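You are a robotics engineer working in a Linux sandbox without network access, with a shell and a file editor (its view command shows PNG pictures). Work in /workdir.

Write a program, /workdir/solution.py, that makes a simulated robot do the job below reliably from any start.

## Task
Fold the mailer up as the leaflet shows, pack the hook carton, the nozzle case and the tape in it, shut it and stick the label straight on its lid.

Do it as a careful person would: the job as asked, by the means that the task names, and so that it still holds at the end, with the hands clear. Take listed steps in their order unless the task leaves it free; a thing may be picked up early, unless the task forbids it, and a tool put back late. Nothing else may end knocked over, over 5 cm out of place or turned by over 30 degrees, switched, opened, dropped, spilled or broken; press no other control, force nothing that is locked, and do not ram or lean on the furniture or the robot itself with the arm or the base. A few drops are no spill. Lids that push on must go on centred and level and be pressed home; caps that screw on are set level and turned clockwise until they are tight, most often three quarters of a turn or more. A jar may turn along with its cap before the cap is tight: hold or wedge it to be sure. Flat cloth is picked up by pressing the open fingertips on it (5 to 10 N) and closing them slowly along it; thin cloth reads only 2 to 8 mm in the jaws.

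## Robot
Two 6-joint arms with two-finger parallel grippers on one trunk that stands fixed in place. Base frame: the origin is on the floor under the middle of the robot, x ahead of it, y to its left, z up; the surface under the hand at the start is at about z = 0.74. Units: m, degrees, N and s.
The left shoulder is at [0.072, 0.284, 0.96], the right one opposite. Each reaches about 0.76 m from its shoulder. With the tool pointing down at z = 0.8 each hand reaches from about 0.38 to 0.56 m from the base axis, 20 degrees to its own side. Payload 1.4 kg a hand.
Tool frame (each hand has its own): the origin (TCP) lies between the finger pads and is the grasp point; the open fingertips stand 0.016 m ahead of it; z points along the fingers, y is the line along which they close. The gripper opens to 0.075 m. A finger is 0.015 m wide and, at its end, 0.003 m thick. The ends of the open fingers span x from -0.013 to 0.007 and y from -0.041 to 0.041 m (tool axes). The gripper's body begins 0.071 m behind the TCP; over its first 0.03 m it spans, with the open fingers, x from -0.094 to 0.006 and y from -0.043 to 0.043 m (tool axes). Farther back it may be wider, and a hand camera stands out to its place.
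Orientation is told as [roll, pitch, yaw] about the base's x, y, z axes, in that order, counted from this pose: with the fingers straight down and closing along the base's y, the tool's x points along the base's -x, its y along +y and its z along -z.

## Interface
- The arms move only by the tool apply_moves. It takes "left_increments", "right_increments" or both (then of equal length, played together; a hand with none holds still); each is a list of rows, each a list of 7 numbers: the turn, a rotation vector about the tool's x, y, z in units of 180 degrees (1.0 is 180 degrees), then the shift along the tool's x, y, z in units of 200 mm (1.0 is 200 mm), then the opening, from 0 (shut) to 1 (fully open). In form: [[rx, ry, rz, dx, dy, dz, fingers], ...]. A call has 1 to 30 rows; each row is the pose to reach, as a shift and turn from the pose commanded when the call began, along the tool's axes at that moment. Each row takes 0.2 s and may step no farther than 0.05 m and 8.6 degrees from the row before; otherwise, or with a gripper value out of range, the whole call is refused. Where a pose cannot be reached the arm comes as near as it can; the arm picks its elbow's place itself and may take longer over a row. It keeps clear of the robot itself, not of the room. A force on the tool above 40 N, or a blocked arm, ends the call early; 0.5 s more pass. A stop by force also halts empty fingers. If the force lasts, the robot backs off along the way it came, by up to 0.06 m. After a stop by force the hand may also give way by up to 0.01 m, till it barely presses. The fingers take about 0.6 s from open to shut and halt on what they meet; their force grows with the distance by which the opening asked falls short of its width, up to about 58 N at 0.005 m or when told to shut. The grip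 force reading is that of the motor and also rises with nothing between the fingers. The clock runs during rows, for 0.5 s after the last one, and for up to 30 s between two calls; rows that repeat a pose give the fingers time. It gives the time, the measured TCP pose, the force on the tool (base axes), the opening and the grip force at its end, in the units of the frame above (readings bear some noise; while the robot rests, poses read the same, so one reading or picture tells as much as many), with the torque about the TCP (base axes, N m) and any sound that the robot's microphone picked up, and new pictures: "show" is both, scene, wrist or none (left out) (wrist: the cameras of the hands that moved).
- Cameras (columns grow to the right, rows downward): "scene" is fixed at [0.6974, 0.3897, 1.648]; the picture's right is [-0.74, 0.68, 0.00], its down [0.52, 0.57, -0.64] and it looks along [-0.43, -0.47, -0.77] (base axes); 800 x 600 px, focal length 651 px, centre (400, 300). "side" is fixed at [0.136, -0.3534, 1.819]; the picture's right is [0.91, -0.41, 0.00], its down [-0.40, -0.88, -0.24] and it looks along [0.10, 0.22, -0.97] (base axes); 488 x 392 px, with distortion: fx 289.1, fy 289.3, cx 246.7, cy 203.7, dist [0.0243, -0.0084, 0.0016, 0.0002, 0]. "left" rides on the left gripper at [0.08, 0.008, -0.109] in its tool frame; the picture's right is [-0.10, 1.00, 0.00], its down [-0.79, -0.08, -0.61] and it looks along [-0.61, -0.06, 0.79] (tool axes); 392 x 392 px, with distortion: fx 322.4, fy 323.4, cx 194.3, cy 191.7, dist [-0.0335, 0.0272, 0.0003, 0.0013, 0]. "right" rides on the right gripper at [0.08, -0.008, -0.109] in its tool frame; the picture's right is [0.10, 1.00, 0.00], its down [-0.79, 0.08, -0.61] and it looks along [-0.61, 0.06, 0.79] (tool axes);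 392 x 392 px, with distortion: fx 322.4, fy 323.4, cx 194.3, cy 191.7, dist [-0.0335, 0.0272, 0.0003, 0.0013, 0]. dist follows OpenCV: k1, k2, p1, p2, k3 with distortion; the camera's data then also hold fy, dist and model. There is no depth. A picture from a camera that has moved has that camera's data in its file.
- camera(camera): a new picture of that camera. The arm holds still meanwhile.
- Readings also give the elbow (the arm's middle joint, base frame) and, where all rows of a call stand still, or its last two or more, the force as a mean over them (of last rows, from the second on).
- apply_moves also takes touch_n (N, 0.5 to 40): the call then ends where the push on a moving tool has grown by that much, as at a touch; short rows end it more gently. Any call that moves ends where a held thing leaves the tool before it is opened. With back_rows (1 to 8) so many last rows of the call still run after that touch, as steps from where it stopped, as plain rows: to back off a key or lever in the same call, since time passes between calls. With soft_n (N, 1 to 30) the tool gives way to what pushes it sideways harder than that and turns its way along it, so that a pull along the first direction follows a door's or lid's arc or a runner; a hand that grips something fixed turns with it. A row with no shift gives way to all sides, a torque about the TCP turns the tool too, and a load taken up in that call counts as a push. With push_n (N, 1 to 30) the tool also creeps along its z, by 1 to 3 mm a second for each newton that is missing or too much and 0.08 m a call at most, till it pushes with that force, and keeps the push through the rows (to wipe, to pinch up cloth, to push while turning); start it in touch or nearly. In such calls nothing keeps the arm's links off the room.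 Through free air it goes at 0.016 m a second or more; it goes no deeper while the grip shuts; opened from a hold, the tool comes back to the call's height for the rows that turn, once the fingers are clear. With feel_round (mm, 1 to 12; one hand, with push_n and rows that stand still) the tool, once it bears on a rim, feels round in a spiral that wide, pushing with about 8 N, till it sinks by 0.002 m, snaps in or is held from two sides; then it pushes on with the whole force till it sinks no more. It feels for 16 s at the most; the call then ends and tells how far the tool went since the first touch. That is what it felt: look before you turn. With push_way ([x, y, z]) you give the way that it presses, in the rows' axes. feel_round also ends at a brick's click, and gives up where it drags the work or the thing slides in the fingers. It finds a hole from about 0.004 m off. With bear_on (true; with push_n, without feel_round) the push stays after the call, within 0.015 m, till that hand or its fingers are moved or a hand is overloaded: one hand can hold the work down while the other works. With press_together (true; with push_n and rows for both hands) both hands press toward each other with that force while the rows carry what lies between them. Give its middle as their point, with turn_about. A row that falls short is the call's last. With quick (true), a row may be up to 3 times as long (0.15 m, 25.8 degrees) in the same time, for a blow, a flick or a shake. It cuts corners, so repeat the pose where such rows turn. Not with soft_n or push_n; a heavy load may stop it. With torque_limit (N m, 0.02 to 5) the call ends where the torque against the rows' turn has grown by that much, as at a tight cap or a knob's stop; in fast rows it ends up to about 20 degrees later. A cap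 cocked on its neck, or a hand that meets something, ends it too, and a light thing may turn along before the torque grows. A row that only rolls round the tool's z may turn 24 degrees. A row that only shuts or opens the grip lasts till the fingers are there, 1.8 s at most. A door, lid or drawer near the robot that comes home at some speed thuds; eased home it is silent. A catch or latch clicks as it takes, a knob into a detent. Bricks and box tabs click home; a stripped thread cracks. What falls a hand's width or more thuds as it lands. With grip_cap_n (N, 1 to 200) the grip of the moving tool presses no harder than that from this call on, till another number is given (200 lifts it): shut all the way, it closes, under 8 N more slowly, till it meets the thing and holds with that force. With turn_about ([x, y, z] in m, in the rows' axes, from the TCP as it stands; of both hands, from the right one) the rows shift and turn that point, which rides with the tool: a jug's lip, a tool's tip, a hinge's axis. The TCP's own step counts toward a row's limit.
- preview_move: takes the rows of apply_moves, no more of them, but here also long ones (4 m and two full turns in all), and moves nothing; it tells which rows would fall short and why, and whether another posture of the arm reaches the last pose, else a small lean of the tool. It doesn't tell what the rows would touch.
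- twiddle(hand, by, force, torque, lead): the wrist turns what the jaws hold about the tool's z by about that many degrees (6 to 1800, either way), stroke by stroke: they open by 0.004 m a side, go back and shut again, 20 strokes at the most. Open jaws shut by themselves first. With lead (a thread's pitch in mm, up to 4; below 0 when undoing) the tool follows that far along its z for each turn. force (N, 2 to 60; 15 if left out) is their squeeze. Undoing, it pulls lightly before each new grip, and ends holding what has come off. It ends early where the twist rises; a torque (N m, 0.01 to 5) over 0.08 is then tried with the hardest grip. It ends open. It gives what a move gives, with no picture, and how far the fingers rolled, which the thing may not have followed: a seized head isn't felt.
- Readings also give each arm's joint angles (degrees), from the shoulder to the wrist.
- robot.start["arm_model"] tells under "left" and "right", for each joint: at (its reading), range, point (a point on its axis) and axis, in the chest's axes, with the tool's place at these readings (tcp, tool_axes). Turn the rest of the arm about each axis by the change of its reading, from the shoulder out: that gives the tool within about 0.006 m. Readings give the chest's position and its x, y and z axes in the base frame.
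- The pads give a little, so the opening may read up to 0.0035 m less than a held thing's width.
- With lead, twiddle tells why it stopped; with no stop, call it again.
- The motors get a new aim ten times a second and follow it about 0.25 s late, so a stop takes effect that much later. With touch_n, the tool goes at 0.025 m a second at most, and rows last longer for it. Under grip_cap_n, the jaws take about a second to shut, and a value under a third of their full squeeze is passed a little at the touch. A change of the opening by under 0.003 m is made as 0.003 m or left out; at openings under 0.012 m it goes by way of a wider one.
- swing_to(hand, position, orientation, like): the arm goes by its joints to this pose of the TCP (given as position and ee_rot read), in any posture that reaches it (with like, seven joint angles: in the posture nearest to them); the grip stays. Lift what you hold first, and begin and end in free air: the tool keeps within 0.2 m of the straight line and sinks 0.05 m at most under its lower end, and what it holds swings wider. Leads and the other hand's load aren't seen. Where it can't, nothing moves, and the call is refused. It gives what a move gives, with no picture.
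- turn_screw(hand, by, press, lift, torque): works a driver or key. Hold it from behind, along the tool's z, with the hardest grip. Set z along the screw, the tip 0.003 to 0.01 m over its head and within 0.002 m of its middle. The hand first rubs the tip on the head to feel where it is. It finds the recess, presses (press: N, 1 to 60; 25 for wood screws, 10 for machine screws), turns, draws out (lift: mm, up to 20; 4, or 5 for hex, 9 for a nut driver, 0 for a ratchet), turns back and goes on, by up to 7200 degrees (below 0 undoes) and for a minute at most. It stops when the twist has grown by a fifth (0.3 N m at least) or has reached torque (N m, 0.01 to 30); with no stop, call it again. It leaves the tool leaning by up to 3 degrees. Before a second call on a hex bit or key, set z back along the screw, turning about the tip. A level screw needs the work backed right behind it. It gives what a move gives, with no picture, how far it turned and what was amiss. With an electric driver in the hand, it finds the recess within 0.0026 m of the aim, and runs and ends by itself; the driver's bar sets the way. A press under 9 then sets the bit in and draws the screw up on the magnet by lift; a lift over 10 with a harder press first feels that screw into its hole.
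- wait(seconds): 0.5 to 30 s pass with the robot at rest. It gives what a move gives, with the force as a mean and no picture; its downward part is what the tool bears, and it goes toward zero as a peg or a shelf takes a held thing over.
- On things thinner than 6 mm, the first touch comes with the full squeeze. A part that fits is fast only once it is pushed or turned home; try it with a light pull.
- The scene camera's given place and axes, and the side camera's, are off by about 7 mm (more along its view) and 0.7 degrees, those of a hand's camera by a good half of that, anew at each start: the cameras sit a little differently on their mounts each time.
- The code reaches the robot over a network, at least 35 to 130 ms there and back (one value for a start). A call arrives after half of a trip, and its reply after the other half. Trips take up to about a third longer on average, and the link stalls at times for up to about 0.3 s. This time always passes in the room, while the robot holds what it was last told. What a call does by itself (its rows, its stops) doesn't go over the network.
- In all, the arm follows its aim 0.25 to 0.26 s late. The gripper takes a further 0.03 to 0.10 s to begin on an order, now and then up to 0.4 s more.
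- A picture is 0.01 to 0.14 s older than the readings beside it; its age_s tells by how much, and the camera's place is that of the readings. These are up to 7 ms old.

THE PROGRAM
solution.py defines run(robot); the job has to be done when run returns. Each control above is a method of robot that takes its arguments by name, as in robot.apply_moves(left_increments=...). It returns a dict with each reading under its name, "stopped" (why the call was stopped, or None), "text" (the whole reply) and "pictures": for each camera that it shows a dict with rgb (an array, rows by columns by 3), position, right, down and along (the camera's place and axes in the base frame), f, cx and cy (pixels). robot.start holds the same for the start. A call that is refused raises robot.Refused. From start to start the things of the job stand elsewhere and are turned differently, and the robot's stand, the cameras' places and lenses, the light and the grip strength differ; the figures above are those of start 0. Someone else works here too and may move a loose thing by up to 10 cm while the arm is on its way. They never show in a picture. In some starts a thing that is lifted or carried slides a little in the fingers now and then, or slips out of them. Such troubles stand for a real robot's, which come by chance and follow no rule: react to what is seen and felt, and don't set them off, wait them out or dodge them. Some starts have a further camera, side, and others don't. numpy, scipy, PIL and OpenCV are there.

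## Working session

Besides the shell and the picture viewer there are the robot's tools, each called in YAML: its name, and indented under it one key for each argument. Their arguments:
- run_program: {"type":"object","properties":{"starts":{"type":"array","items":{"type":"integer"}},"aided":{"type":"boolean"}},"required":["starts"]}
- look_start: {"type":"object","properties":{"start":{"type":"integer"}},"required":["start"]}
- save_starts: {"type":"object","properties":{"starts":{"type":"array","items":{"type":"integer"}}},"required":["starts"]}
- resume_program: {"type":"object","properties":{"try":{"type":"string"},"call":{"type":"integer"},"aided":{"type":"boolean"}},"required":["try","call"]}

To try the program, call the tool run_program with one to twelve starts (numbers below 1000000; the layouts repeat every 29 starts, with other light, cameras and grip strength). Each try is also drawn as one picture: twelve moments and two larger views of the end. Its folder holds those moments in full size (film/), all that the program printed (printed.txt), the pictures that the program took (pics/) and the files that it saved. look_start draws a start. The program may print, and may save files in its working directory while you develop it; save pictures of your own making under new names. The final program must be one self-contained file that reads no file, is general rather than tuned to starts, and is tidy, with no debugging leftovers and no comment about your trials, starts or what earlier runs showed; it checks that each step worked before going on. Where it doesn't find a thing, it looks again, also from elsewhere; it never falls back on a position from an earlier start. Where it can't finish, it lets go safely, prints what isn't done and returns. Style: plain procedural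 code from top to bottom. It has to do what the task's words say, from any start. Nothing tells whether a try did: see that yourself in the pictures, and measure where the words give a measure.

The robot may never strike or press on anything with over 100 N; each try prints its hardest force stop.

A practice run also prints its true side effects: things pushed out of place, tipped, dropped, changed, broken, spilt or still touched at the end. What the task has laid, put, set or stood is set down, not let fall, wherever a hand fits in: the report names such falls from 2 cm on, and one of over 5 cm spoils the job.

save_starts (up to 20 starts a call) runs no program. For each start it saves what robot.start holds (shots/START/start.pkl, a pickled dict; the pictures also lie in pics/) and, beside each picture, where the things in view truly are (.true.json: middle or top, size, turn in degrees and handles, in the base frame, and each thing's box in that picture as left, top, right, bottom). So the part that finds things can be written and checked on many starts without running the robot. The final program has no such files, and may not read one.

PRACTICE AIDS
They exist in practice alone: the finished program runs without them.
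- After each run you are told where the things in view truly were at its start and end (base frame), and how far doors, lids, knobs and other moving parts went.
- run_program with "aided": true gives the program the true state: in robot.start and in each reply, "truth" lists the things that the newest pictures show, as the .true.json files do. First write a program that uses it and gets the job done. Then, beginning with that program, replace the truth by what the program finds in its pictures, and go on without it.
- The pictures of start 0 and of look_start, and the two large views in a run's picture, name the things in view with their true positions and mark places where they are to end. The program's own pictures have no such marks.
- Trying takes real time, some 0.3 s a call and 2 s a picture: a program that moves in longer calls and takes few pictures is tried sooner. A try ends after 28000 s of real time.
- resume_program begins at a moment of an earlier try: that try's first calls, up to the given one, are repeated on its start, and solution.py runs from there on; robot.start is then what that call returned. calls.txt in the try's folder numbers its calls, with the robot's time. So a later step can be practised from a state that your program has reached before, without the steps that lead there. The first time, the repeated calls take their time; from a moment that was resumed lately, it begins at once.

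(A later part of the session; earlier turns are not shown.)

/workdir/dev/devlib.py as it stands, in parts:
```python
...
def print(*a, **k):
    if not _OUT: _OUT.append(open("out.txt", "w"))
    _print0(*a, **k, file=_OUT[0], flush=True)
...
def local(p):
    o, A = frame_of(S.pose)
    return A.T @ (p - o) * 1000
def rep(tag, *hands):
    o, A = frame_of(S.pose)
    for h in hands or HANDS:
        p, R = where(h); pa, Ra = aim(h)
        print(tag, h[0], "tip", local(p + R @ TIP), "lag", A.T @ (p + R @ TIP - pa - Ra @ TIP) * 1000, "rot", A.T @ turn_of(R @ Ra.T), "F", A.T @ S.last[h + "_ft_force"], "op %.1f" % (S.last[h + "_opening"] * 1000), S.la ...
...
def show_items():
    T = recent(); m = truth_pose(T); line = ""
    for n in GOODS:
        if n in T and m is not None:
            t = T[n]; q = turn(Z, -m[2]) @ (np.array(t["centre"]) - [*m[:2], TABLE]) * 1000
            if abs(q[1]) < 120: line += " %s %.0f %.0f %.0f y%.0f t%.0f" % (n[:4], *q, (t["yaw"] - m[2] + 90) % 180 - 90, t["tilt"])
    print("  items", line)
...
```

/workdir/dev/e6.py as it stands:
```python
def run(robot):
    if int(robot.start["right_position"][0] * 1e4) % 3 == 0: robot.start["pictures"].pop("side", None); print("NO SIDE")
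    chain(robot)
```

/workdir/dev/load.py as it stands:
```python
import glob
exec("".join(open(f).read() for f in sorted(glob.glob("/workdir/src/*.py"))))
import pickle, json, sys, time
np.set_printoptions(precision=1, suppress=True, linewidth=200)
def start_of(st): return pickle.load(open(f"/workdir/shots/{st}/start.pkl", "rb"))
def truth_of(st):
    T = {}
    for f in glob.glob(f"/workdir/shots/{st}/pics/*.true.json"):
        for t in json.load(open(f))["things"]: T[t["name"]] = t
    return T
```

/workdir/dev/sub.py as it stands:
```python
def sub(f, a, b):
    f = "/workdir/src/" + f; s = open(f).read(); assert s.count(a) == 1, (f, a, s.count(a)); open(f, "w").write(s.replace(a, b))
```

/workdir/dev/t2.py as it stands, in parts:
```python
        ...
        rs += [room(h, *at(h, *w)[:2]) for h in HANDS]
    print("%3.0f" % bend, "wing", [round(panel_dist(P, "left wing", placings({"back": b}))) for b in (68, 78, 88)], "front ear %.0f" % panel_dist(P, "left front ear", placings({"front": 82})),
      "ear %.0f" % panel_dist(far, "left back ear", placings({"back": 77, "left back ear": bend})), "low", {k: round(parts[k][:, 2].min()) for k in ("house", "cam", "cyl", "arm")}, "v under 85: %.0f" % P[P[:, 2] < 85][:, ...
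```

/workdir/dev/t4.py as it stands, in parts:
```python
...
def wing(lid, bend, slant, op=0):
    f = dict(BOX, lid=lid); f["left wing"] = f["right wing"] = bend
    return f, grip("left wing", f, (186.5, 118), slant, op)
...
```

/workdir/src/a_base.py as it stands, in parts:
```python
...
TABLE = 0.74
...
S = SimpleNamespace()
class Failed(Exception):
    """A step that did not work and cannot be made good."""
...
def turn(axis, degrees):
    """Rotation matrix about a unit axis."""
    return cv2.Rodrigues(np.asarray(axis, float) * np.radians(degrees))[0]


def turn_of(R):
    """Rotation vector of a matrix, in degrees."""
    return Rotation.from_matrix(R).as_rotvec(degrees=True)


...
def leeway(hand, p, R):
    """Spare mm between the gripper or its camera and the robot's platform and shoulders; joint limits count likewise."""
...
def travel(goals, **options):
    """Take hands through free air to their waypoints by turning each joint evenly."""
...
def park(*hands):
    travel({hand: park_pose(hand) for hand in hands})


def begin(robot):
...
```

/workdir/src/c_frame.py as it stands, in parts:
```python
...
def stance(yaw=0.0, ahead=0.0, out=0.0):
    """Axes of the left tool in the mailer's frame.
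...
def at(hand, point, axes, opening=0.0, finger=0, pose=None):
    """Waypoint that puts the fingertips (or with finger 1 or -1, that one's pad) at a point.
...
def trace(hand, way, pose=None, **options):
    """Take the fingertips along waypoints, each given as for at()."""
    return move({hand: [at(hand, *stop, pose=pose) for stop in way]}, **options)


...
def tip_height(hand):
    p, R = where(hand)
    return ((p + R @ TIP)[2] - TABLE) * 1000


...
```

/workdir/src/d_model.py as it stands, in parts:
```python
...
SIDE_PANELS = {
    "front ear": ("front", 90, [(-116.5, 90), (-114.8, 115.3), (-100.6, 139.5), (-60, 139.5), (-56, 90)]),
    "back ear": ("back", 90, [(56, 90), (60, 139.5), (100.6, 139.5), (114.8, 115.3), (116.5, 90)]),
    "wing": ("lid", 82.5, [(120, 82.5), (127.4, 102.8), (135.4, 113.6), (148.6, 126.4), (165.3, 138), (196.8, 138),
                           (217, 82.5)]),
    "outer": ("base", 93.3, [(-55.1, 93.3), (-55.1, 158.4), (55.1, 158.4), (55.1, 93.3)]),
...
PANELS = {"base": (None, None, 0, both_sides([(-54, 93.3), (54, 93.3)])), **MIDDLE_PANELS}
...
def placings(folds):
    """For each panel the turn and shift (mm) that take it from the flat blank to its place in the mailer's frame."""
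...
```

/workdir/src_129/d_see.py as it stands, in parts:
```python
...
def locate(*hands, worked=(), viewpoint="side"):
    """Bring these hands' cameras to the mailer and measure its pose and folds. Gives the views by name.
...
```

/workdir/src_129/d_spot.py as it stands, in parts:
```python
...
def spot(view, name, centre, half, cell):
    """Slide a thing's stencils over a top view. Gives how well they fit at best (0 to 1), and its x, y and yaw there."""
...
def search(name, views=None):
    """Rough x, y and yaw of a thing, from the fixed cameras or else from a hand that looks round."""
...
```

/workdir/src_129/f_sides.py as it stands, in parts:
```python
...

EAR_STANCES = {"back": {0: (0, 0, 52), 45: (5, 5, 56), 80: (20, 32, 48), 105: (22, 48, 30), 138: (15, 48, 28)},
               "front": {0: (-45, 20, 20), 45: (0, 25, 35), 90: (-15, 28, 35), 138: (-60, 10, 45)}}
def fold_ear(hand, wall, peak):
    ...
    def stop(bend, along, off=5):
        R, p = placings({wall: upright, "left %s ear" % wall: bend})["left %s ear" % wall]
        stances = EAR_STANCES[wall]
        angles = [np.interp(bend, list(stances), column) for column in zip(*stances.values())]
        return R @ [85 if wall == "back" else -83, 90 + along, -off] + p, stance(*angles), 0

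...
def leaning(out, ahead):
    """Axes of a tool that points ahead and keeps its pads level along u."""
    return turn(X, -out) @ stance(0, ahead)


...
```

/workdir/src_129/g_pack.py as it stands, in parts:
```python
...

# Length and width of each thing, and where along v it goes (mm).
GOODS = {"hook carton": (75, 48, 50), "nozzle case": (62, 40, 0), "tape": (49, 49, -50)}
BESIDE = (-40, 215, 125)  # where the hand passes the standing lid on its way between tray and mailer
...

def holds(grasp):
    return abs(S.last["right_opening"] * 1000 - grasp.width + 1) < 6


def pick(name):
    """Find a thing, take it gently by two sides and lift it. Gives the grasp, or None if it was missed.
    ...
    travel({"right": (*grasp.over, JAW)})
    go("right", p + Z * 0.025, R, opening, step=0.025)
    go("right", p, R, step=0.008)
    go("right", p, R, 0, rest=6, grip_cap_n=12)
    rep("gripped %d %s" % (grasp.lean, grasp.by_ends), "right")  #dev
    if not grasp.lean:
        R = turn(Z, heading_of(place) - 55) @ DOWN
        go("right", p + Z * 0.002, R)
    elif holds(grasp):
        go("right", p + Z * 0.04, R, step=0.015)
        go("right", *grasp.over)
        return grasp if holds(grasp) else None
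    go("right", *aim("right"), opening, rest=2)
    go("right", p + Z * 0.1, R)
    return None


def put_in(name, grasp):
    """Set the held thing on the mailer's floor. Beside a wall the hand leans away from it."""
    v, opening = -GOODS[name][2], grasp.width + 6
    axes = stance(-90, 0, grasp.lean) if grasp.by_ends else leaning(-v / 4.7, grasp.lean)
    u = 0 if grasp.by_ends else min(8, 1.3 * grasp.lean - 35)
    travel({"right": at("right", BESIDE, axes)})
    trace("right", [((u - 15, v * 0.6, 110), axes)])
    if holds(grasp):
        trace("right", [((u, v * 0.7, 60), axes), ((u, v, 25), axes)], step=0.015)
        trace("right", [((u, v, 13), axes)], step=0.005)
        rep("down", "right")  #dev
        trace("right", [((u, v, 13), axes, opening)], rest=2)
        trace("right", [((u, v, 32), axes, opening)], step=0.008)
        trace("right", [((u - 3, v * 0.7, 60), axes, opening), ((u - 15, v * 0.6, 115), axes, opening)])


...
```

View /workdir/v/a.png

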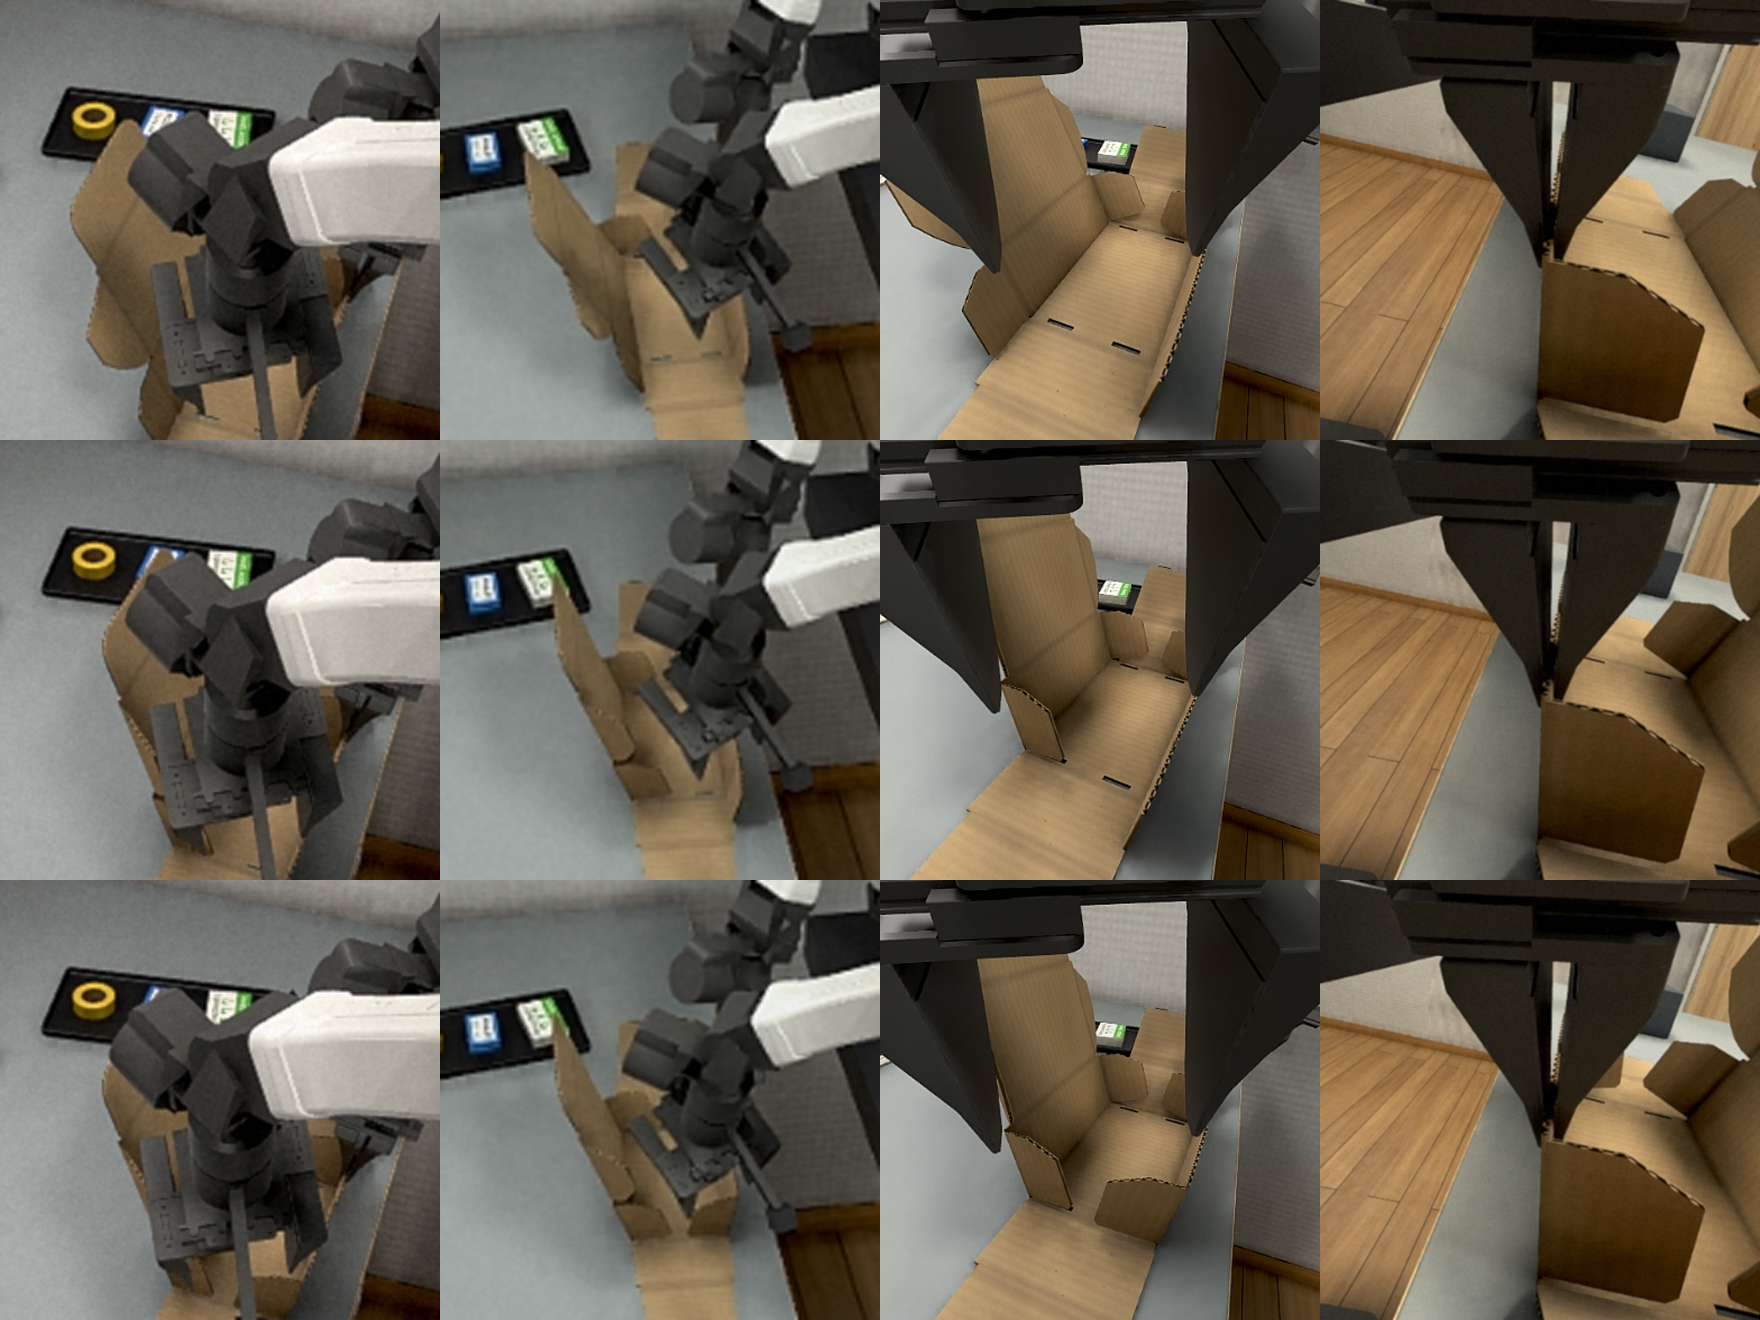

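```bash
cd /workdir && cat > dev/t43.py <<'E'
exec(open("/workdir/dev/load.py").read())
from scipy.spatial import cKDTree
def hull_points(opening=0):
    half = opening / 2; pts = []
    for z in np.arange(-71, 16.1, 3):
        x0 = np.interp(z, [-71, -45, -16, 16], [-64, -60, -34, -6]); w = np.interp(z, [-71, -45, -16, 16], [24, 22, 11, 3])
        for s in (1, -1):
            pts += [(x, s * (half + w * k), z) for x in np.linspace(x0, 7, 10) for k in (0, 1)]
    pts += [(x, y, z) for x in np.linspace(-94, 6, 26) for y in np.linspace(-43, 43, 20) for z in (-71, -86, -101)]
    pts += [(-44 + 30 * np.cos(a), 30 * np.sin(a), z) for a in np.arange(0, 6.28, 0.3) for z in np.arange(-200, -100, 8)]
    return np.array(pts, float)
G = hull_points()
out = np.float32(SIDE_PANELS["wing"][2])
W = np.array([(u, v, 1.5) for u in range(118, 220, 2) for v in range(82, 140, 2) if cv2.pointPolygonTest(out, (u, v), False) >= 0], float)
def clearance(stop, back, wing=0, G=G):
    point, axes, _ = stop; R, p = placings({"back": back, "left wing": wing})["left wing"]
    g = (G - [0, 0, 16]) @ axes.T + point; w = W @ R.T + p
    d, i = cKDTree(w).query(g); k = d.argmin()
    return d[k], ((g[k] - p) @ R)[2] - 1.5, G[k], W[i[k]][:2]
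def path(upright, peak=146, first=0, stances=EAR_STANCES["back"], height=85):
    def stop(bend, along, off=5):
        R, p = placings({"back": upright, "left back ear": bend})["left back ear"]
        angles = [np.interp(bend, list(stances), column) for column in zip(*stances.values())]
        return R @ [height, 90 + along, -off] + p, stance(*angles), 0
    return [("in", stop(first, 30, 22))] + [("%.0f" % b, stop(b, np.interp(b, [0, 70, peak], [32, 28, 40]))) for b in np.linspace(first, peak, 10)] + [("o125", stop(125, 43)), ("o105", stop(105, 48)), ("o90", stop(90, 52)), ("o70", stop(70, 45, 14))]
if __name__ == "__main__":
  for name, st in path((62 + 85) / 2):
    print(name, st[0], " | ".join("%d: %.0f n%.0f g%s" % (b, *clearance(st, b)[:2], np.int32(clearance(st, b)[2])) for b in (62, 74, 86, 95)))
E
python3 dev/t43.py
```

```text
in [ 85.3 120.   24.5] 62: 24 n1 g[-26 -43 -71] | 74: 24 n-2 g[ -2 -43 -71] | 86: 30 n-18 g[  6 -43 -71] | 95: 43 n-35 g[  6 -43 -71]
0 [ 69.  122.   29.4] 62: 25 n-8 g[-37 -21 -44] | 74: 26 n0 g[-18 -43 -71] | 86: 26 n-1 g[  6 -43 -71] | 95: 32 n-19 g[  6 -43 -71]
16 [ 60.5 121.7  31.9] 62: 25 n-5 g[-44 -21 -44] | 74: 29 n2 g[-26 -43 -71] | 86: 28 n1 g[ -2 -43 -71] | 95: 29 n-9 g[  6 -43 -71]
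32 [ 52.6 118.9  34.3] 62: 24 n-8 g[-56 -20 -41] | 74: 28 n-2 g[-29 -21 -44] | 86: 28 n2 g[-10 -43 -71] | 95: 27 n-0 g[  6 -43 -71]
49 [ 45.9 114.2  36.2] 62: 21 n1 g[-59 -21 -44] | 74: 24 n-4 g[-40 -19 -38] | 86: 25 n1 g[-22 -43 -71] | 95: 23 n2 g[ -2 -43 -71]
65 [ 40.9 107.9  37.7] 62: 25 n19 g[-59 -21 -44] | 74: 15 n-2 g[-59 -21 -44] | 86: 17 n-2 g[-35 -20 -41] | 95: 15 n2 g[-22 -43 -71]
81 [ 35.6 101.   39.3] 62: 39 n36 g[-42 -14 -26] | 74: 20 n17 g[-59 -21 -44] | 86: 9 n2 g[-49 -20 -41] | 95: 9 n-1 g[-37 -21 -44]
97 [31.3 92.3 40.6] 62: 50 n44 g[-21  -7  -2] | 74: 36 n35 g[-29  -9 -11] | 86: 18 n11 g[-90 -29 -71] | 95: 0 n-0 g[-60 -22 -47]
114 [29.7 82.  41. ] 62: 52 n44 g[-16   0   4] | 74: 39 n37 g[-19  -6   1] | 86: 24 n21 g[-94  -6 -71] | 95: 8 n4 g[-86 -11 -71]
130 [31.2 71.  40.6] 62: 49 n43 g[-21   7  -2] | 74: 37 n34 g[-27   9  -8] | 86: 19 n19 g[-94   6 -71] | 95: 3 n3 g[-86   2 -71]
146 [36.2 60.5 39.1] 62: 44 n40 g[-24   8  -5] | 74: 31 n30 g[-27   9  -8] | 86: 12 n12 g[-94  20 -71] | 95: 1 n0 g[-82  15 -71]
o125 [25.5 70.7 42.3] 62: 55 n47 g[-19   6   1] | 74: 42 n39 g[-21   7  -2] | 86: 25 n24 g[-94   6 -71] | 95: 7 n5 g[-90   6 -71]
o105 [16.7 83.9 44.9] 62: 65 n55 g[-13   0   7] | 74: 52 n49 g[-16  -6   4] | 86: 36 n34 g[-94 -11 -71] | 95: 19 n13 g[-90 -11 -71]
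o90 [12.9 96.5 46. ] 62: 66 n58 g[-29   0 -11] | 74: 49 n44 g[-94 -24 -71] | 86: 26 n14 g[-94 -33 -71] | 95: 9 n9 g[-59 -21 -44]
o70 [ 27.3 120.   41.7] 62: 47 n37 g[-59 -21 -44] | 74: 31 n17 g[-56 -20 -41] | 86: 25 n2 g[-49 -20 -41] | 95: 24 n0 g[-35 -20 -41]
```

```bash
cd /workdir && cat > dev/t44.py <<'E'
__name__ = "x"; exec(open("/workdir/dev/t43.py").read())
class R0: pass
r = R0(); r.start = start_of(0); begin(r)
CAM = np.array([(x, y, z) for x in np.linspace(0, 70, 12) for y in (0, 12) for z in (-112, -124)] + [(x, y, z) for x in (66, 80, 95) for y in (-8, 8, 24) for z in (-100, -112, -128)], float)
GG = np.vstack([G, CAM]); BODY = GG[GG[:, 2] < 2]
def sample(name):
    o = np.float32(PANELS[name][3]); lo, hi = o.min(0), o.max(0)
    return np.array([(u, v, 1.5) for u in np.arange(lo[0], hi[0] + 1, 2.5) for v in np.arange(lo[1], hi[1] + 1, 2.5) if cv2.pointPolygonTest(o, (float(u), float(v)), False) >= 0], float)
SM = {n: sample(n) for n in ("left wing", "lid", "back", "left back ear", "front", "left front ear")}
_tr = {}
def tree(name, **f):
    key = (name, tuple(f.items()))
    if key not in _tr:
        R, p = placings({k.replace("_", " "): v for k, v in f.items()})[name]; _tr[key] = cKDTree(SM[name] @ R.T + p)
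    return _tr[key]
oa = stance(-90, 8, 26); other = ((GG - [0, 0, 16]) @ oa.T + [-60, 60, 47]) * [1, -1, 1]; OT = cKDTree(other)
def measures(st, bend, upright=73.5):
    point, axes, _ = st; g = (BODY - [0, 0, 16]) @ axes.T + point
    d = lambda t: t.query(g)[0].min()
    m = dict(w74=d(tree("left wing", back=74)), w86=d(tree("left wing", back=86)), w92=d(tree("left wing", back=92)), lid=d(tree("lid", back=86)), ear=d(tree("left back ear", back=upright, left_back_ear=round(bend))),
             front=min(d(tree("front", front=82)), d(tree("left front ear", front=82, left_front_ear=10))), table=g[:, 2].min(), other=d(OT))
    lw = []
    for x, y in ((0.39, -0.15), (0.39, 0.04), (0.39, 0.09), (0.424, -0.15), (0.424, 0.09)):
        S.pose = np.array([x, y, 0]); lw.append(leeway("left", *at("left", *st)[:2]))
    m["lw"] = min(lw); return m
def report(P):
    for name, st in P:
        b = 0 if name == "in" else float(name.strip("o"))
        print(name, st[0], " ".join("%s %.0f" % kv for kv in measures(st, b).items()))
report(path(73.5))
E
python3 dev/t44.py
```

```text
in [ 85.3 120.   24.5] w74 25 w86 30 w92 38 lid 56 ear 11 front 97 table 28 other 217 lw 88
0 [ 69.  122.   29.4] w74 27 w86 27 w92 30 lid 52 ear 1 front 96 table 33 other 210 lw 103
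16 [ 60.5 121.7  31.9] w74 29 w86 29 w92 29 lid 51 ear 1 front 93 table 35 other 206 lw 118
32 [ 52.6 118.9  34.3] w74 28 w86 28 w92 28 lid 48 ear 1 front 89 table 37 other 202 lw 120
49 [ 45.9 114.2  36.2] w74 24 w86 25 w92 24 lid 44 ear 5 front 82 table 39 other 194 lw 118
65 [ 40.9 107.9  37.7] w74 15 w86 17 w92 17 lid 38 ear 7 front 67 table 40 other 177 lw 126
81 [ 35.6 101.   39.3] w74 20 w86 9 w92 9 lid 33 ear 9 front 52 table 41 other 161 lw 111
97 [31.3 92.3 40.6] w74 35 w86 18 w92 6 lid 28 ear 10 front 41 table 42 other 134 lw 88
114 [29.7 82.  41. ] w74 39 w86 24 w92 13 lid 26 ear 14 front 34 table 40 other 117 lw 79
130 [31.2 71.  40.6] w74 37 w86 20 w92 7 lid 23 ear 14 front 34 table 37 other 106 lw 80
146 [36.2 60.5 39.1] w74 31 w86 12 w92 1 lid 17 ear 13 front 27 table 35 other 97 lw 85
o125 [25.5 70.7 42.3] w74 42 w86 25 w92 12 lid 29 ear 14 front 30 table 40 other 105 lw 75
o105 [16.7 83.9 44.9] w74 52 w86 37 w92 24 lid 39 ear 15 front 27 table 44 other 117 lw 66
o90 [12.9 96.5 46. ] w74 50 w86 27 w92 16 lid 44 ear 17 front 38 table 47 other 142 lw 78
o70 [ 27.3 120.   41.7] w74 31 w86 25 w92 25 lid 51 ear 21 front 65 table 44 other 182 lw 114
```

```bash
cd /workdir && cat > dev/t45.py <<'E'
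src = open("/workdir/dev/t44.py").read().rsplit("report(path", 1)[0]; exec(src)
def stop(bend, angles, height, upright=73.5):
    R, p = placings({"back": upright, "left back ear": bend})["left back ear"]
    return R @ [height, 90 + np.interp(bend, [0, 70, 146], [32, 28, 40]), -5] + p, stance(*angles), 0
ST = EAR_STANCES["back"]
for bend in (0, 45, 65, 80, 105, 138):
    old = np.array([np.interp(bend, list(ST), c) for c in zip(*ST.values())]); m0 = measures(stop(bend, old, 85), bend); res = []
    for d in np.array(np.meshgrid((-20, -10, 0, 10, 20), (-8, 0, 6, 12), (-6, 0, 6, 12))).reshape(3, -1).T:
        m = measures(stop(bend, old + d, 82), bend)
        if m["ear"] >= min(m0["ear"], 8) - 0.5 and m["front"] > 20 and m["table"] > 22 and m["lw"] > 40 and m["other"] > 60:
            res.append((min(m["w74"], m["w86"], m["w92"]) - 0.1 * np.abs(d).sum(), old + d, m))
    print(bend, old, " ".join("%s %.0f" % kv for kv in m0.items()))
    for s, a, m in sorted(res, key=lambda r: -r[0])[:3]: print("    ", a, " ".join("%s %.0f" % kv for kv in m.items()))
E
python3 dev/t45.py
```

```text
0 [ 0.  0. 52.] w74 27 w86 27 w92 30 lid 52 ear 1 front 96 table 33 other 210 lw 103
     [ 0.  0. 64.] w74 43 w86 45 w92 46 lid 57 ear 1 front 96 table 26 other 217 lw 63
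     [-10.   0.  64.] w74 41 w86 45 w92 46 lid 57 ear 1 front 99 table 26 other 217 lw 67
     [-10.   6.  64.] w74 38 w86 44 w92 45 lid 57 ear 1 front 96 table 25 other 217 lw 83
45 [ 5.  5. 56.] w74 26 w86 27 w92 26 lid 45 ear 5 front 86 table 38 other 196 lw 116
     [ 5.  5. 68.] w74 37 w86 39 w92 39 lid 49 ear 7 front 87 table 25 other 200 lw 68
     [15. 17. 68.] w74 38 w86 39 w92 39 lid 50 ear 6 front 79 table 24 other 199 lw 65
     [15. 11. 62.] w74 37 w86 37 w92 36 lid 49 ear 5 front 81 table 31 other 197 lw 90
65 [13.6 20.4 51.4] w74 15 w86 17 w92 17 lid 37 ear 7 front 66 table 40 other 177 lw 126
     [33.6 26.4 63.4] w74 37 w86 36 w92 34 lid 45 ear 10 front 66 table 24 other 187 lw 75
     [23.6 20.4 63.4] w74 34 w86 34 w92 33 lid 43 ear 10 front 70 table 31 other 187 lw 79
     [33.6 32.4 63.4] w74 36 w86 35 w92 34 lid 45 ear 9 front 63 table 28 other 187 lw 70
80 [20. 32. 48.] w74 19 w86 10 w92 10 lid 33 ear 9 front 53 table 40 other 163 lw 113
     [40. 32. 60.] w74 36 w86 32 w92 30 lid 41 ear 12 front 57 table 28 other 178 lw 84
     [40. 38. 60.] w74 35 w86 31 w92 30 lid 40 ear 12 front 54 table 31 other 178 lw 80
     [40. 44. 60.] w74 35 w86 30 w92 29 lid 40 ear 12 front 51 table 27 other 178 lw 75
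105 [22. 48. 30.] w74 39 w86 25 w92 14 lid 28 ear 11 front 35 table 40 other 123 lw 79
     [22. 54. 24.] w74 43 w86 30 w92 22 lid 31 ear 10 front 24 table 25 other 118 lw 72
     [22. 54. 30.] w74 43 w86 29 w92 21 lid 31 ear 11 front 27 table 22 other 127 lw 75
     [32. 54. 30.] w74 42 w86 28 w92 21 lid 31 ear 11 front 23 table 30 other 127 lw 74
138 [15. 48. 28.] w74 34 w86 16 w92 3 lid 21 ear 13 front 31 table 36 other 101 lw 83
     [25. 48. 22.] w74 37 w86 23 w92 8 lid 22 ear 14 front 24 table 39 other 93 lw 78
     [15. 48. 22.] w74 36 w86 22 w92 7 lid 23 ear 13 front 31 table 37 other 93 lw 78
     [-5. 48. 22.] w74 36 w86 19 w92 7 lid 22 ear 11 front 29 table 32 other 77 lw 84
```

```bash
cd /workdir && grep -H "wide search" runs/1[12]*/out.txt | cut -c1-100; python3 - <<'E'
import glob,re
for f in sorted(glob.glob('/workdir/runs/1[12]*/out.txt')):
    for l in open(f):
        m=re.search(r'moved (-?\d+) (-?\d+) (-?\d+)',l)
        if m and (abs(int(m[1]))>22 or abs(int(m[2]))>22 or abs(int(m[3]))>9): print(f.split('/')[3], l.strip()[:110])
        m=re.search(r'close look [\d.]+ \[ *(-?[\d.]+) +(-?[\d.]+)',l)
        if m and abs(float(m[1]))+abs(float(m[2]))>20: print(f.split('/')[3], l.strip())
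        if 'STOP' in l: print(f.split('/')[3], l.strip())
E
grep -h "^blank" runs/128*/out.txt | tr '\n' ' ' | cut -c1-2500
```

```text
runs/119_start10/out.txt:wide search, share 0.44
runs/119_start10/out.txt:wide search, share 0.17
runs/119_start8/out.txt:wide search, share 0.12
runs/119_start8/out.txt:wide search, share 0.12
runs/119_start8/out.txt:wide search, share 0.12
runs/124_start31/out.txt:wide search, share 0.21
runs/124_start35/out.txt:wide search, share 0.07
115_start1 STOP out of reach
115_start1 STOP out of reach
115_start1 STOP out of reach
115_start1 STOP out of reach
115_start1 STOP out of reach
115_start12 STOP out of reach
115_start12 STOP out of reach
115_start12 STOP out of reach
115_start12 STOP out of reach
115_start12 STOP out of reach
115_start12 STOP out of reach
115_start17 STOP out of reach
115_start21 STOP out of reach
115_start21 STOP stopped in row 2 (right hand): the held thing left the tool; the comma
115_start21 STOP stopped in row 4 (right hand): the force on the tool passed its limit
115_start21 STOP out of reach
115_start21 STOP out of reach
118_start4 raise_back_wall:21 c125 t164 (437 67 9) moved 15 29 -6 err [-0.1 -0.6  0.1] tilt 0.2 sh 0.96 back=77/77 RBE=3/
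119_start1 STOP stopped in row 2 (left hand): the force on the tool passed its limit a
119_start10 pack:6 c405 t515 (398 -87 18) moved -3 65 21 err [-0.3 -0.4  0.1] tilt 0.3 sh 0.97
119_start10 STOP stopped in row 7 (right hand): the force on the tool passed its limit
119_start10 pack:6 c428 t546 (331 -12 42) moved -39 93 24 err [ 0.1  0.5 -0.1] tilt 1.0 sh 0.97 RT=81/93 RI=98/86
119_start10 STOP out of reach
119_start10 STOP out of reach
119_start10 STOP out of reach
119_start12 STOP stopped in row 4 (left hand): the force on the tool passed its limit a
119_start12 STOP stopped in row 4 (right hand): the force on the tool passed its limit
119_start12 STOP out of reach
119_start17 pack:6 c450 t568 (408 60 12) moved 11 5 11 err [0.4 0.7 0. ] tilt 0.2 sh 1.00
119_start4 raise_back_wall:21 c140 t177 (436 65 9) moved 13 28 -6 err [-0.7  0.6  0.6] tilt 0.3 sh 0.94 back=76/76 RBE=3/
119_start4 STOP stopped in row 3 (right hand): the held thing left the tool; the comma
119_start4 STOP out of reach
120_start30 STOP out of reach
120_start30 STOP out of reach
120_start30 STOP out of reach
120_start33 raise_back_wall:21 c140 t180 (436 62 9) moved 13 24 -6 err [-0.8  1.8  0.4] tilt 0.6 sh 0.93 back=76/76 RBE=4/
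120_start33 STOP out of reach
120_start33 STOP out of reach
120_start33 STOP out of reach
120_start37 STOP stopped in row 4 (left hand): the force on the tool passed its limit a
120_start37 STOP stopped in row 2 (left hand): the force on the tool passed its limit a
120_start37 STOP stopped in row 5 (left hand): the force on the tool passed its limit a
120_start37 STOP stopped in row 3 (left hand): the force on the tool passed its limit a
120_start37 STOP stopped in row 2 (left hand): the force on the tool passed its limit a
120_start39 STOP stopped in row 3 (left hand): the force on the tool passed its limit a
120_start41 STOP out of reach
120_start41 STOP out of reach
120_start50 STOP stopped in row 14 (left hand): the force on the tool passed its limit
124_start31 STOP stopped in row 13 (left hand): the force on the tool passed its limit
124_start31 close:7 c595 t832 (451 6 -27) moved -2 96 -8 err [ 0.7 -1.5 -0.4] tilt 0.4 sh 0.91 front=104/89 lid=44/44 flap
124_start34 raise_back_wall:21 c187 t242 (436 95 11) moved 14 28 -5 err [-0.5 -1.6 -0.4] tilt 0.3 sh 0.93 back=76/76 RBE=4
124_start35 STOP out of reach
124_start35 STOP stopped in row 14 (left hand): the force on the tool passed its limit
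124_start35 label:8 c702 t922 (404 2 -24) moved -36 65 -6 err [-0.5 -1.  -0.7] tilt 0.1 sh 0.85 lid=98/83 flap=76/96 RW=83
124_start38 STOP out of reach
124_start38 STOP out of reach
124_start38 STOP out of reach
124_start38 STOP out of reach
124_start38 STOP out of reach
124_start38 STOP out of reach
124_start40 raise_front_wall:7 c147 t194 (381 85 10) moved -9 10 10 err [0.2 1.2 0.7] tilt 2.0 sh 0.96 front=89/88 back=72
124_start42 STOP stopped in row 2 (right hand): the force on the tool passed its limit
124_start43 raise_front_wall:7 c151 t200 (375 102 11) moved -15 12 11 err [ 1.8 -0.1  0.1] tilt 1.5 sh 0.98 front=90/90 ba
127_start35 STOP stopped in row 14 (left hand): the force on the tool passed its limit
128_start45 raise_front_wall:7 c190 t238 (404 71 11) moved -18 11 11 err [-1.4 -1.  -0.7] tilt 0.7 sh 0.95 front=92/91 bac
128_start47 raise_back_wall:21 c145 t191 (435 63 10) moved 12 26 -5 err [-0.1  1.  -0.1] tilt 0.4 sh 0.95 back=77/76 RBE=4
128_start47 STOP stopped in row 2 (right hand): the held thing left the tool; the comma
128_start48 STOP out of reach
128_start51 STOP stopped in row 7 (right hand): the held thing left the tool; the comma
128_start52 raise_back_wall:21 c84 t120 (434 102 12) moved 12 25 -5 err [-0.8  0.  -0.2] tilt 0.7 sh 0.98 back=76/76 RBE=5
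blank 2.39 [ 355. -140.  -12.] blank 2.17 [355. -85.  -6.] blank 2.06 [350. -75.  -2.] blank 2.06 [350. -75.  -2.] blank 2.07 [350. -75.  -2.] blank 2.03 [350. -75.  -2.] blank 2.05 [475.  -5.  -4.] blank 1.69 [425.  40.   0.] blank 1.51 [400.  55.   2.] blank 1.50 [400.  50.   4.] blank 1.74 [375.  90.  -8.] blank 1.86 [365.  90.  -2.] blank 1.84 [365.  95.  -2.] blank 1.84 [360.  95.   0.] blank 1.72 [360.  95.   0.] blank 0.72 [365.  30.  -6.] blank 0.68 [355.  25.  -2.] blank 0.68 [355.  25.  -2.] blank 0.68 [355.  25.   0.] blank 0.67 [355.  25.   0.] blank 2.14 [330.  40.  14.] blank 2.20 [330.  40.  10.] blank 2.19 [330.  40.  10.] blank 2.19 [330.  40.  10.] blank 2.21 [330.  40.   8.] blank 2.15 [330.  40.   8.] blank 2.66 [330. -60.  14.] blank 2.63 [335. -45.  10.] blank 2.66 [335. -40.   8.] blank 2.64 [335. -40.   8.] blank 1.96 [435.  70.   6.] blank 1.91 [375.  70.   2.] blank 1.85 [370.  70.   4.] blank 1.81 [370.  75.   2.] blank 1.99 [305.  70.   2.] blank 1.97 [305.  70.   2.] blank 1.00 [350. -40. -22.] blank 0.97 [355. -35.  -4.] blank 0.95 [355. -35.  -4.] blank 0.95 [355. -35.  -2.] blank 0.95 [355. -30.  -2.] blank 0.92 [355. -35.  -2.] blank 0.84 [455. -60.   6.] blank 1.64 [285.  25.  -4.] blank 1.78 [295.  35.  -2.] blank 1.76 [300.  35.   2.] blank 1.69 [300.  35.   2.] blank 1.78 [420.  45.   0.] blank 1.56 [370.  60.   2.] blank 1.56 [370.  60.   2.] 
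```

```bash
cd /workdir && python3 - <<'E'
import sys; sys.path.insert(0,'dev')
from sub import sub
sub('f_sides.py','''EAR_STANCES = {"back": {0: (0, 0, 52), 45: (5, 5, 56), 80: (20, 32, 48), 105: (22, 48, 30), 138: (15, 48, 28)},''',
'''# The hand's stance at each bend of an ear; behind the back ear it leans far out, to pass under the lid's wing.
EAR_STANCES = {"back": {0: (0, 0, 58), 45: (15, 10, 61), 80: (34, 32, 56), 105: (26, 50, 32), 138: (15, 48, 25)},''')
sub('f_sides.py','''R @ [85 if wall == "back" else -83, 90 + along, -off]''','''R @ [83 if wall == "back" else -83, 90 + along, -off]''')
s=open('src/g_pack.py').read()
a=s.index('def put_in(')
s=s[:a]+'''def set_down(u, v, axes, opening):
    """Lower the held thing the last bit onto the mailer's floor, let go and take the hand out."""
    trace("right", [((u, v, 13), axes)], step=0.005)
    rep("down", "right")  #dev
    trace("right", [((u, v, 13), axes, opening)], rest=2)
    trace("right", [((u, v, 32), axes, opening)], step=0.008)
    trace("right", [((u - 3, v * 0.7, 60), axes, opening), ((u - 15, v * 0.6, 115), axes, opening)])


def put_in(name, grasp):
    """Take the held thing to its place in the mailer. Beside a wall the hand leans away from it."""
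    v = GOODS[name][2]
    axes = stance(-90, 0, grasp.lean) if grasp.by_ends else leaning(-v / 4.7, grasp.lean)
    u = 0 if grasp.by_ends else min(8, 1.3 * grasp.lean - 35)
    travel({"right": at("right", BESIDE, axes)})
    trace("right", [((u - 15, v * 0.6, 110), axes)])
    if holds(grasp.width):
        trace("right", [((u, v * 0.7, 60), axes), ((u, v, 25), axes)], step=0.015)
        set_down(u, v, axes, grasp.width + 6)


def put_right(name, u, v, yaw):
    """Take a thing that has dropped into the mailer by its sides again, and move it to its place."""
    _, width, goal = GOODS[name]
    tip, slope = np.clip(u, -7, 10), np.tan(np.radians(yaw))
    v, opening = v + (tip - u) * slope, min(75, width * np.hypot(1, slope) + 16 * abs(slope) + 12)
    v = np.clip(v, opening / 2 - 80, 80 - opening / 2)
    axes = leaning(-v / 4.7, 32)
    travel({"right": at("right", (tip - 12, v * 0.6, 115), axes, opening)})
    trace("right", [((tip, v * 0.7, 60), axes, opening), ((tip, v, 36), axes, opening)], step=0.015)
    trace("right", [((tip, v, 15), axes, opening)], step=0.005)
    rep("beside", "right")  #dev
    if tip_height("right") < 21:
        trace("right", [((tip, v, 13), axes)], rest=6, grip_cap_n=12)
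    rep("regripped", "right")  #dev
    if holds(width):
        end, upright = min(tip + 7 - u, 16), leaning(-goal / 4.7, 32)
        trace("right", [((tip, v, 18), axes), ((end, goal, 20), upright)], step=0.01)
        return set_down(end, goal, upright, width + 6)
    trace("right", [((tip, v, 15), axes, opening)], rest=2)
    trace("right", [((tip, v, 36), axes, opening), ((tip, v * 0.7, 60), axes, opening), ((tip - 12, v * 0.6, 115), axes, opening)])


def seen_inside(name):
    """A thing's u, v (mm) and yaw in the mailer, mirrored as for the right hand; None if it is not in it."""
    views = locate("right", viewpoint="above")
    score, place = max((spot(view, name, S.pose, 0.11, 0.002) for view in views.values()), key=lambda found: found[0])
    print("packed", name, "%.2f" % score, None if place is None else local(np.r_[place[:2], TABLE])[:2])  #dev
    show_items()  #dev
    if score < 0.4:
        return None
    u, v = (place - S.pose)[:2] @ turn(Z, S.pose[2])[:2, :2] * [1000, -1000]
    yaw = 0 if name == "tape" else (S.pose[2] - place[2] + 90) % 180 - 90
    return (u, v, yaw) if abs(u) < 38 and abs(v) < 70 else None


def pack_thing(name):
    """Tells whether it got in. A thing that lies far off its place would be in the way of the next or of the flap."""
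    grasp = pick(name)
    if not grasp:
        return False
    put_in(name, grasp)
    place = seen_inside(name)
    for _ in range(2):
        if place and abs(place[2]) < 40 and (abs(place[0] - 7) > 15 or abs(place[1] - GOODS[name][2]) > 11):
            put_right(name, *place)
            place = seen_inside(name)
    return place is not None


def pack():
    for name in GOODS:
        for _ in range(5):
            packed = pack_thing(name)
            park("right")
            if packed:
                break
        else:
            raise Failed("the %s does not get into the mailer" % name)
'''
open('src/g_pack.py','w').write(s)
sub('g_pack.py','''# Length and width of each thing, and where along v it goes (mm).
GOODS = {"hook carton": (75, 48, 50), "nozzle case": (62, 40, 0), "tape": (49, 49, -50)}''','''# Length and width of each thing, and how far to the right of the mailer's middle it goes (mm).
GOODS = {"hook carton": (75, 48, -50), "nozzle case": (62, 40, 0), "tape": (49, 49, 50)}''')
sub('g_pack.py','''def holds(grasp):
    return abs(S.last["right_opening"] * 1000 - grasp.width + 1) < 6''','''def holds(width):
    return abs(S.last["right_opening"] * 1000 - width + 1) < 6''')
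sub('g_pack.py','''    elif holds(grasp):''','''    elif holds(grasp.width):''')
sub('g_pack.py','''return grasp if holds(grasp) else None''','''return grasp if holds(grasp.width) else None''')
E
sed -i 's/height=85/height=83/' dev/t43.py; python3 dev/t44.py; ./mk.sh dev/e6.py
```

```text
in [ 84.8 120.   22.6] w74 34 w86 38 w92 45 lid 58 ear 11 front 97 table 25 other 225 lw 72
0 [ 68.5 122.   27.5] w74 36 w86 36 w92 38 lid 55 ear 0 front 95 table 30 other 216 lw 88
16 [ 59.9 121.7  30. ] w74 38 w86 37 w92 37 lid 53 ear 1 front 91 table 32 other 210 lw 103
32 [ 52.  118.9  32.3] w74 37 w86 37 w92 36 lid 51 ear 2 front 86 table 33 other 203 lw 98
49 [ 45.3 114.2  34.3] w74 35 w86 34 w92 33 lid 47 ear 6 front 79 table 34 other 195 lw 95
65 [ 40.3 107.9  35.8] w74 31 w86 30 w92 28 lid 42 ear 8 front 66 table 37 other 186 lw 98
81 [ 35.  101.   37.4] w74 29 w86 26 w92 24 lid 38 ear 11 front 54 table 38 other 176 lw 104
97 [30.7 92.3 38.6] w74 35 w86 15 w92 4 lid 30 ear 11 front 41 table 39 other 141 lw 88
114 [29.1 82.  39.1] w74 40 w86 26 w92 14 lid 27 ear 14 front 30 table 36 other 119 lw 77
130 [30.7 71.  38.7] w74 38 w86 22 w92 8 lid 24 ear 14 front 31 table 36 other 105 lw 78
146 [35.6 60.5 37.2] w74 32 w86 15 w92 2 lid 18 ear 13 front 29 table 35 other 93 lw 83
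o125 [24.9 70.7 40.4] w74 43 w86 28 w92 14 lid 30 ear 14 front 26 table 37 other 105 lw 73
o105 [16.2 83.9 43. ] w74 53 w86 39 w92 26 lid 40 ear 16 front 23 table 40 other 121 lw 65
o90 [12.4 96.5 44.1] w74 46 w86 25 w92 15 lid 45 ear 18 front 36 table 45 other 153 lw 80
o70 [ 26.8 120.   39.8] w74 43 w86 39 w92 37 lid 56 ear 22 front 64 table 41 other 189 lw 97
```

```bash
cd /workdir && cat > dev/t45.py <<'E'
src = open("/workdir/dev/t44.py").read().rsplit("report(path", 1)[0]; exec(src)
def fine(ST):
    P = path(73.5, stances=ST)[1:11]; out = []
    for (n0, a), (n1, b) in zip(P[3:], P[4:]):
        for f in (0, 0.33, 0.67):
            R = turn(turn_of(b[1] @ a[1].T), f) @ a[1]; bend = float(n0) + f * (float(n1) - float(n0))
            out.append((bend, measures((a[0] + f * (b[0] - a[0]), R, 0), bend)))
    print(ST)
    for k in ("w74", "w86", "w92", "ear", "front", "table", "lw"): print("  %5s" % k, " ".join("%3.0f" % m[k] for b, m in out))
    print("   bend", " ".join("%3.0f" % b for b, m in out))
fine({0: (0, 0, 52), 45: (5, 5, 56), 80: (20, 32, 48), 105: (22, 48, 30), 138: (15, 48, 28)})
fine(EAR_STANCES["back"])
fine({0: (0, 0, 58), 45: (15, 12, 61), 80: (36, 44, 54), 97: (32, 53, 36), 138: (15, 51, 24)})
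fine({0: (0, 0, 58), 45: (15, 14, 61), 65: (32, 36, 58), 81: (38, 52, 46), 97: (32, 54, 30), 138: (15, 51, 24)})
E
python3 dev/t45.py
```

```text
{0: (0, 0, 52), 45: (5, 5, 56), 80: (20, 32, 48), 105: (22, 48, 30), 138: (15, 48, 28)}
    w74  25  22  20  16  15  17  20  26  32  36  37  39  40  39  38  37  35  33
    w86  25  23  21  18  16  13  10   5  11  18  19  21  24  23  21  20  18  15
    w92  24  22  19  17  15  12  10   4   0   6  10  11  12  10   8   6   4   1
    ear   5   5   6   7   7   8   9   9  10  10  11  12  14  14  14  14  13  13
  front  82  76  71  66  60  55  51  46  42  41  39  36  32  33  33  33  32  30
  table  37  37  38  38  38  39  39  39  40  40  40  40  38  37  36  36  35  34
     lw 118 120 123 126 125 117 110 102  94  87  84  81  78  79  79  80  81  83
   bend  49  54  60  65  70  76  81  86  92  97 103 108 114 119 125 130 135 141
{0: (0, 0, 58), 45: (15, 10, 61), 80: (34, 32, 56), 105: (26, 50, 32), 138: (15, 48, 25)}
    w74  35  33  32  31  30  29  29  26  29  35  37  39  40  39  39  38  36  34
    w86  34  33  31  30  28  27  26  19  12  15  20  22  26  24  23  22  20  18
    w92  33  31  30  28  27  25  24  17  10   4   8  12  14  12  10   8   6   3
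    ear   6   7   8   8   9  10  11  10  11  11  12  12  14  15  14  14  13  13
  front  79  74  70  66  62  58  54  48  43  41  38  33  30  30  30  31  32  30
  table  34  36  36  37  38  38  38  39  39  39  39  39  36  36  36  36  36  35
     lw  95  96  96  98  99 101 104 106  97  88  84  81  77  78  78  78  80  82
   bend  49  54  60  65  70  76  81  86  92  97 103 108 114 119 125 130 135 141
{0: (0, 0, 58), 45: (15, 12, 61), 80: (36, 44, 54), 97: (32, 53, 36), 138: (15, 51, 24)}
    w74  34  32  30  29  29  30  32  34  38  40  41  41  41  40  40  39  37  35
    w86  34  32  31  29  27  26  24  20  20  26  26  27  27  27  26  26  24  22
    w92  33  31  30  28  26  25  23  17  11  15  17  19  18  16  14  14  11   9
    ear   6   6   7   8   8   9  10   9  10  10  11  12  14  15  15  15  14  14
  front  76  71  65  60  55  50  45  41  39  33  30  28  27  27  27  27  28  28
  table  36  36  36  36  36  36  36  37  36  31  31  30  30  30  29  29  29  28
     lw  94  94  95  97  99 102 104  95  87  80  78  77  76  76  76  76  78  79
   bend  49  54  60  65  70  76  81  86  92  97 103 108 114 119 125 130 135 141
{0: (0, 0, 58), 45: (15, 14, 61), 65: (32, 36, 58), 81: (38, 52, 46), 97: (32, 54, 30), 138: (15, 51, 24)}
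    w74  34  33  32  32  32  34  37  38  40  42  42  42  42  41  40  39  37  35
    w86  34  33  32  31  28  25  25  23  25  27  27  28  28  27  27  26  24  22
    w92  33  32  31  30  27  24  21  15  14  19  20  20  20  18  16  15  12  10
    ear   5   6   7   8   7   8   8   7   8   8  10  11  13  14  15  15  14  14
  front  75  69  63  57  50  43  39  39  34  26  25  25  25  25  25  26  27  28
  table  35  35  35  34  35  36  34  34  33  31  31  30  30  30  29  29  29  28
     lw  92  90  88  88 100 101  92  86  80  76  75  74  74  74  75  76  77  79
   bend  49  54  60  65  70  76  81  86  92  97 103 108 114 119 125 130 135 141
```

```bash
cd /workdir && python3 - <<'E'
import sys; sys.path.insert(0,'dev')
from sub import sub
sub('f_sides.py','''EAR_STANCES = {"back": {0: (0, 0, 58), 45: (15, 10, 61), 80: (34, 32, 56), 105: (26, 50, 32), 138: (15, 48, 25)},''',
'''EAR_STANCES = {"back": {0: (0, 0, 58), 45: (15, 14, 61), 65: (32, 36, 58), 81: (38, 52, 46), 97: (32, 54, 30), 138: (15, 51, 24)},''')
E
./mk.sh dev/e6.py
```

```text
(no output)
```

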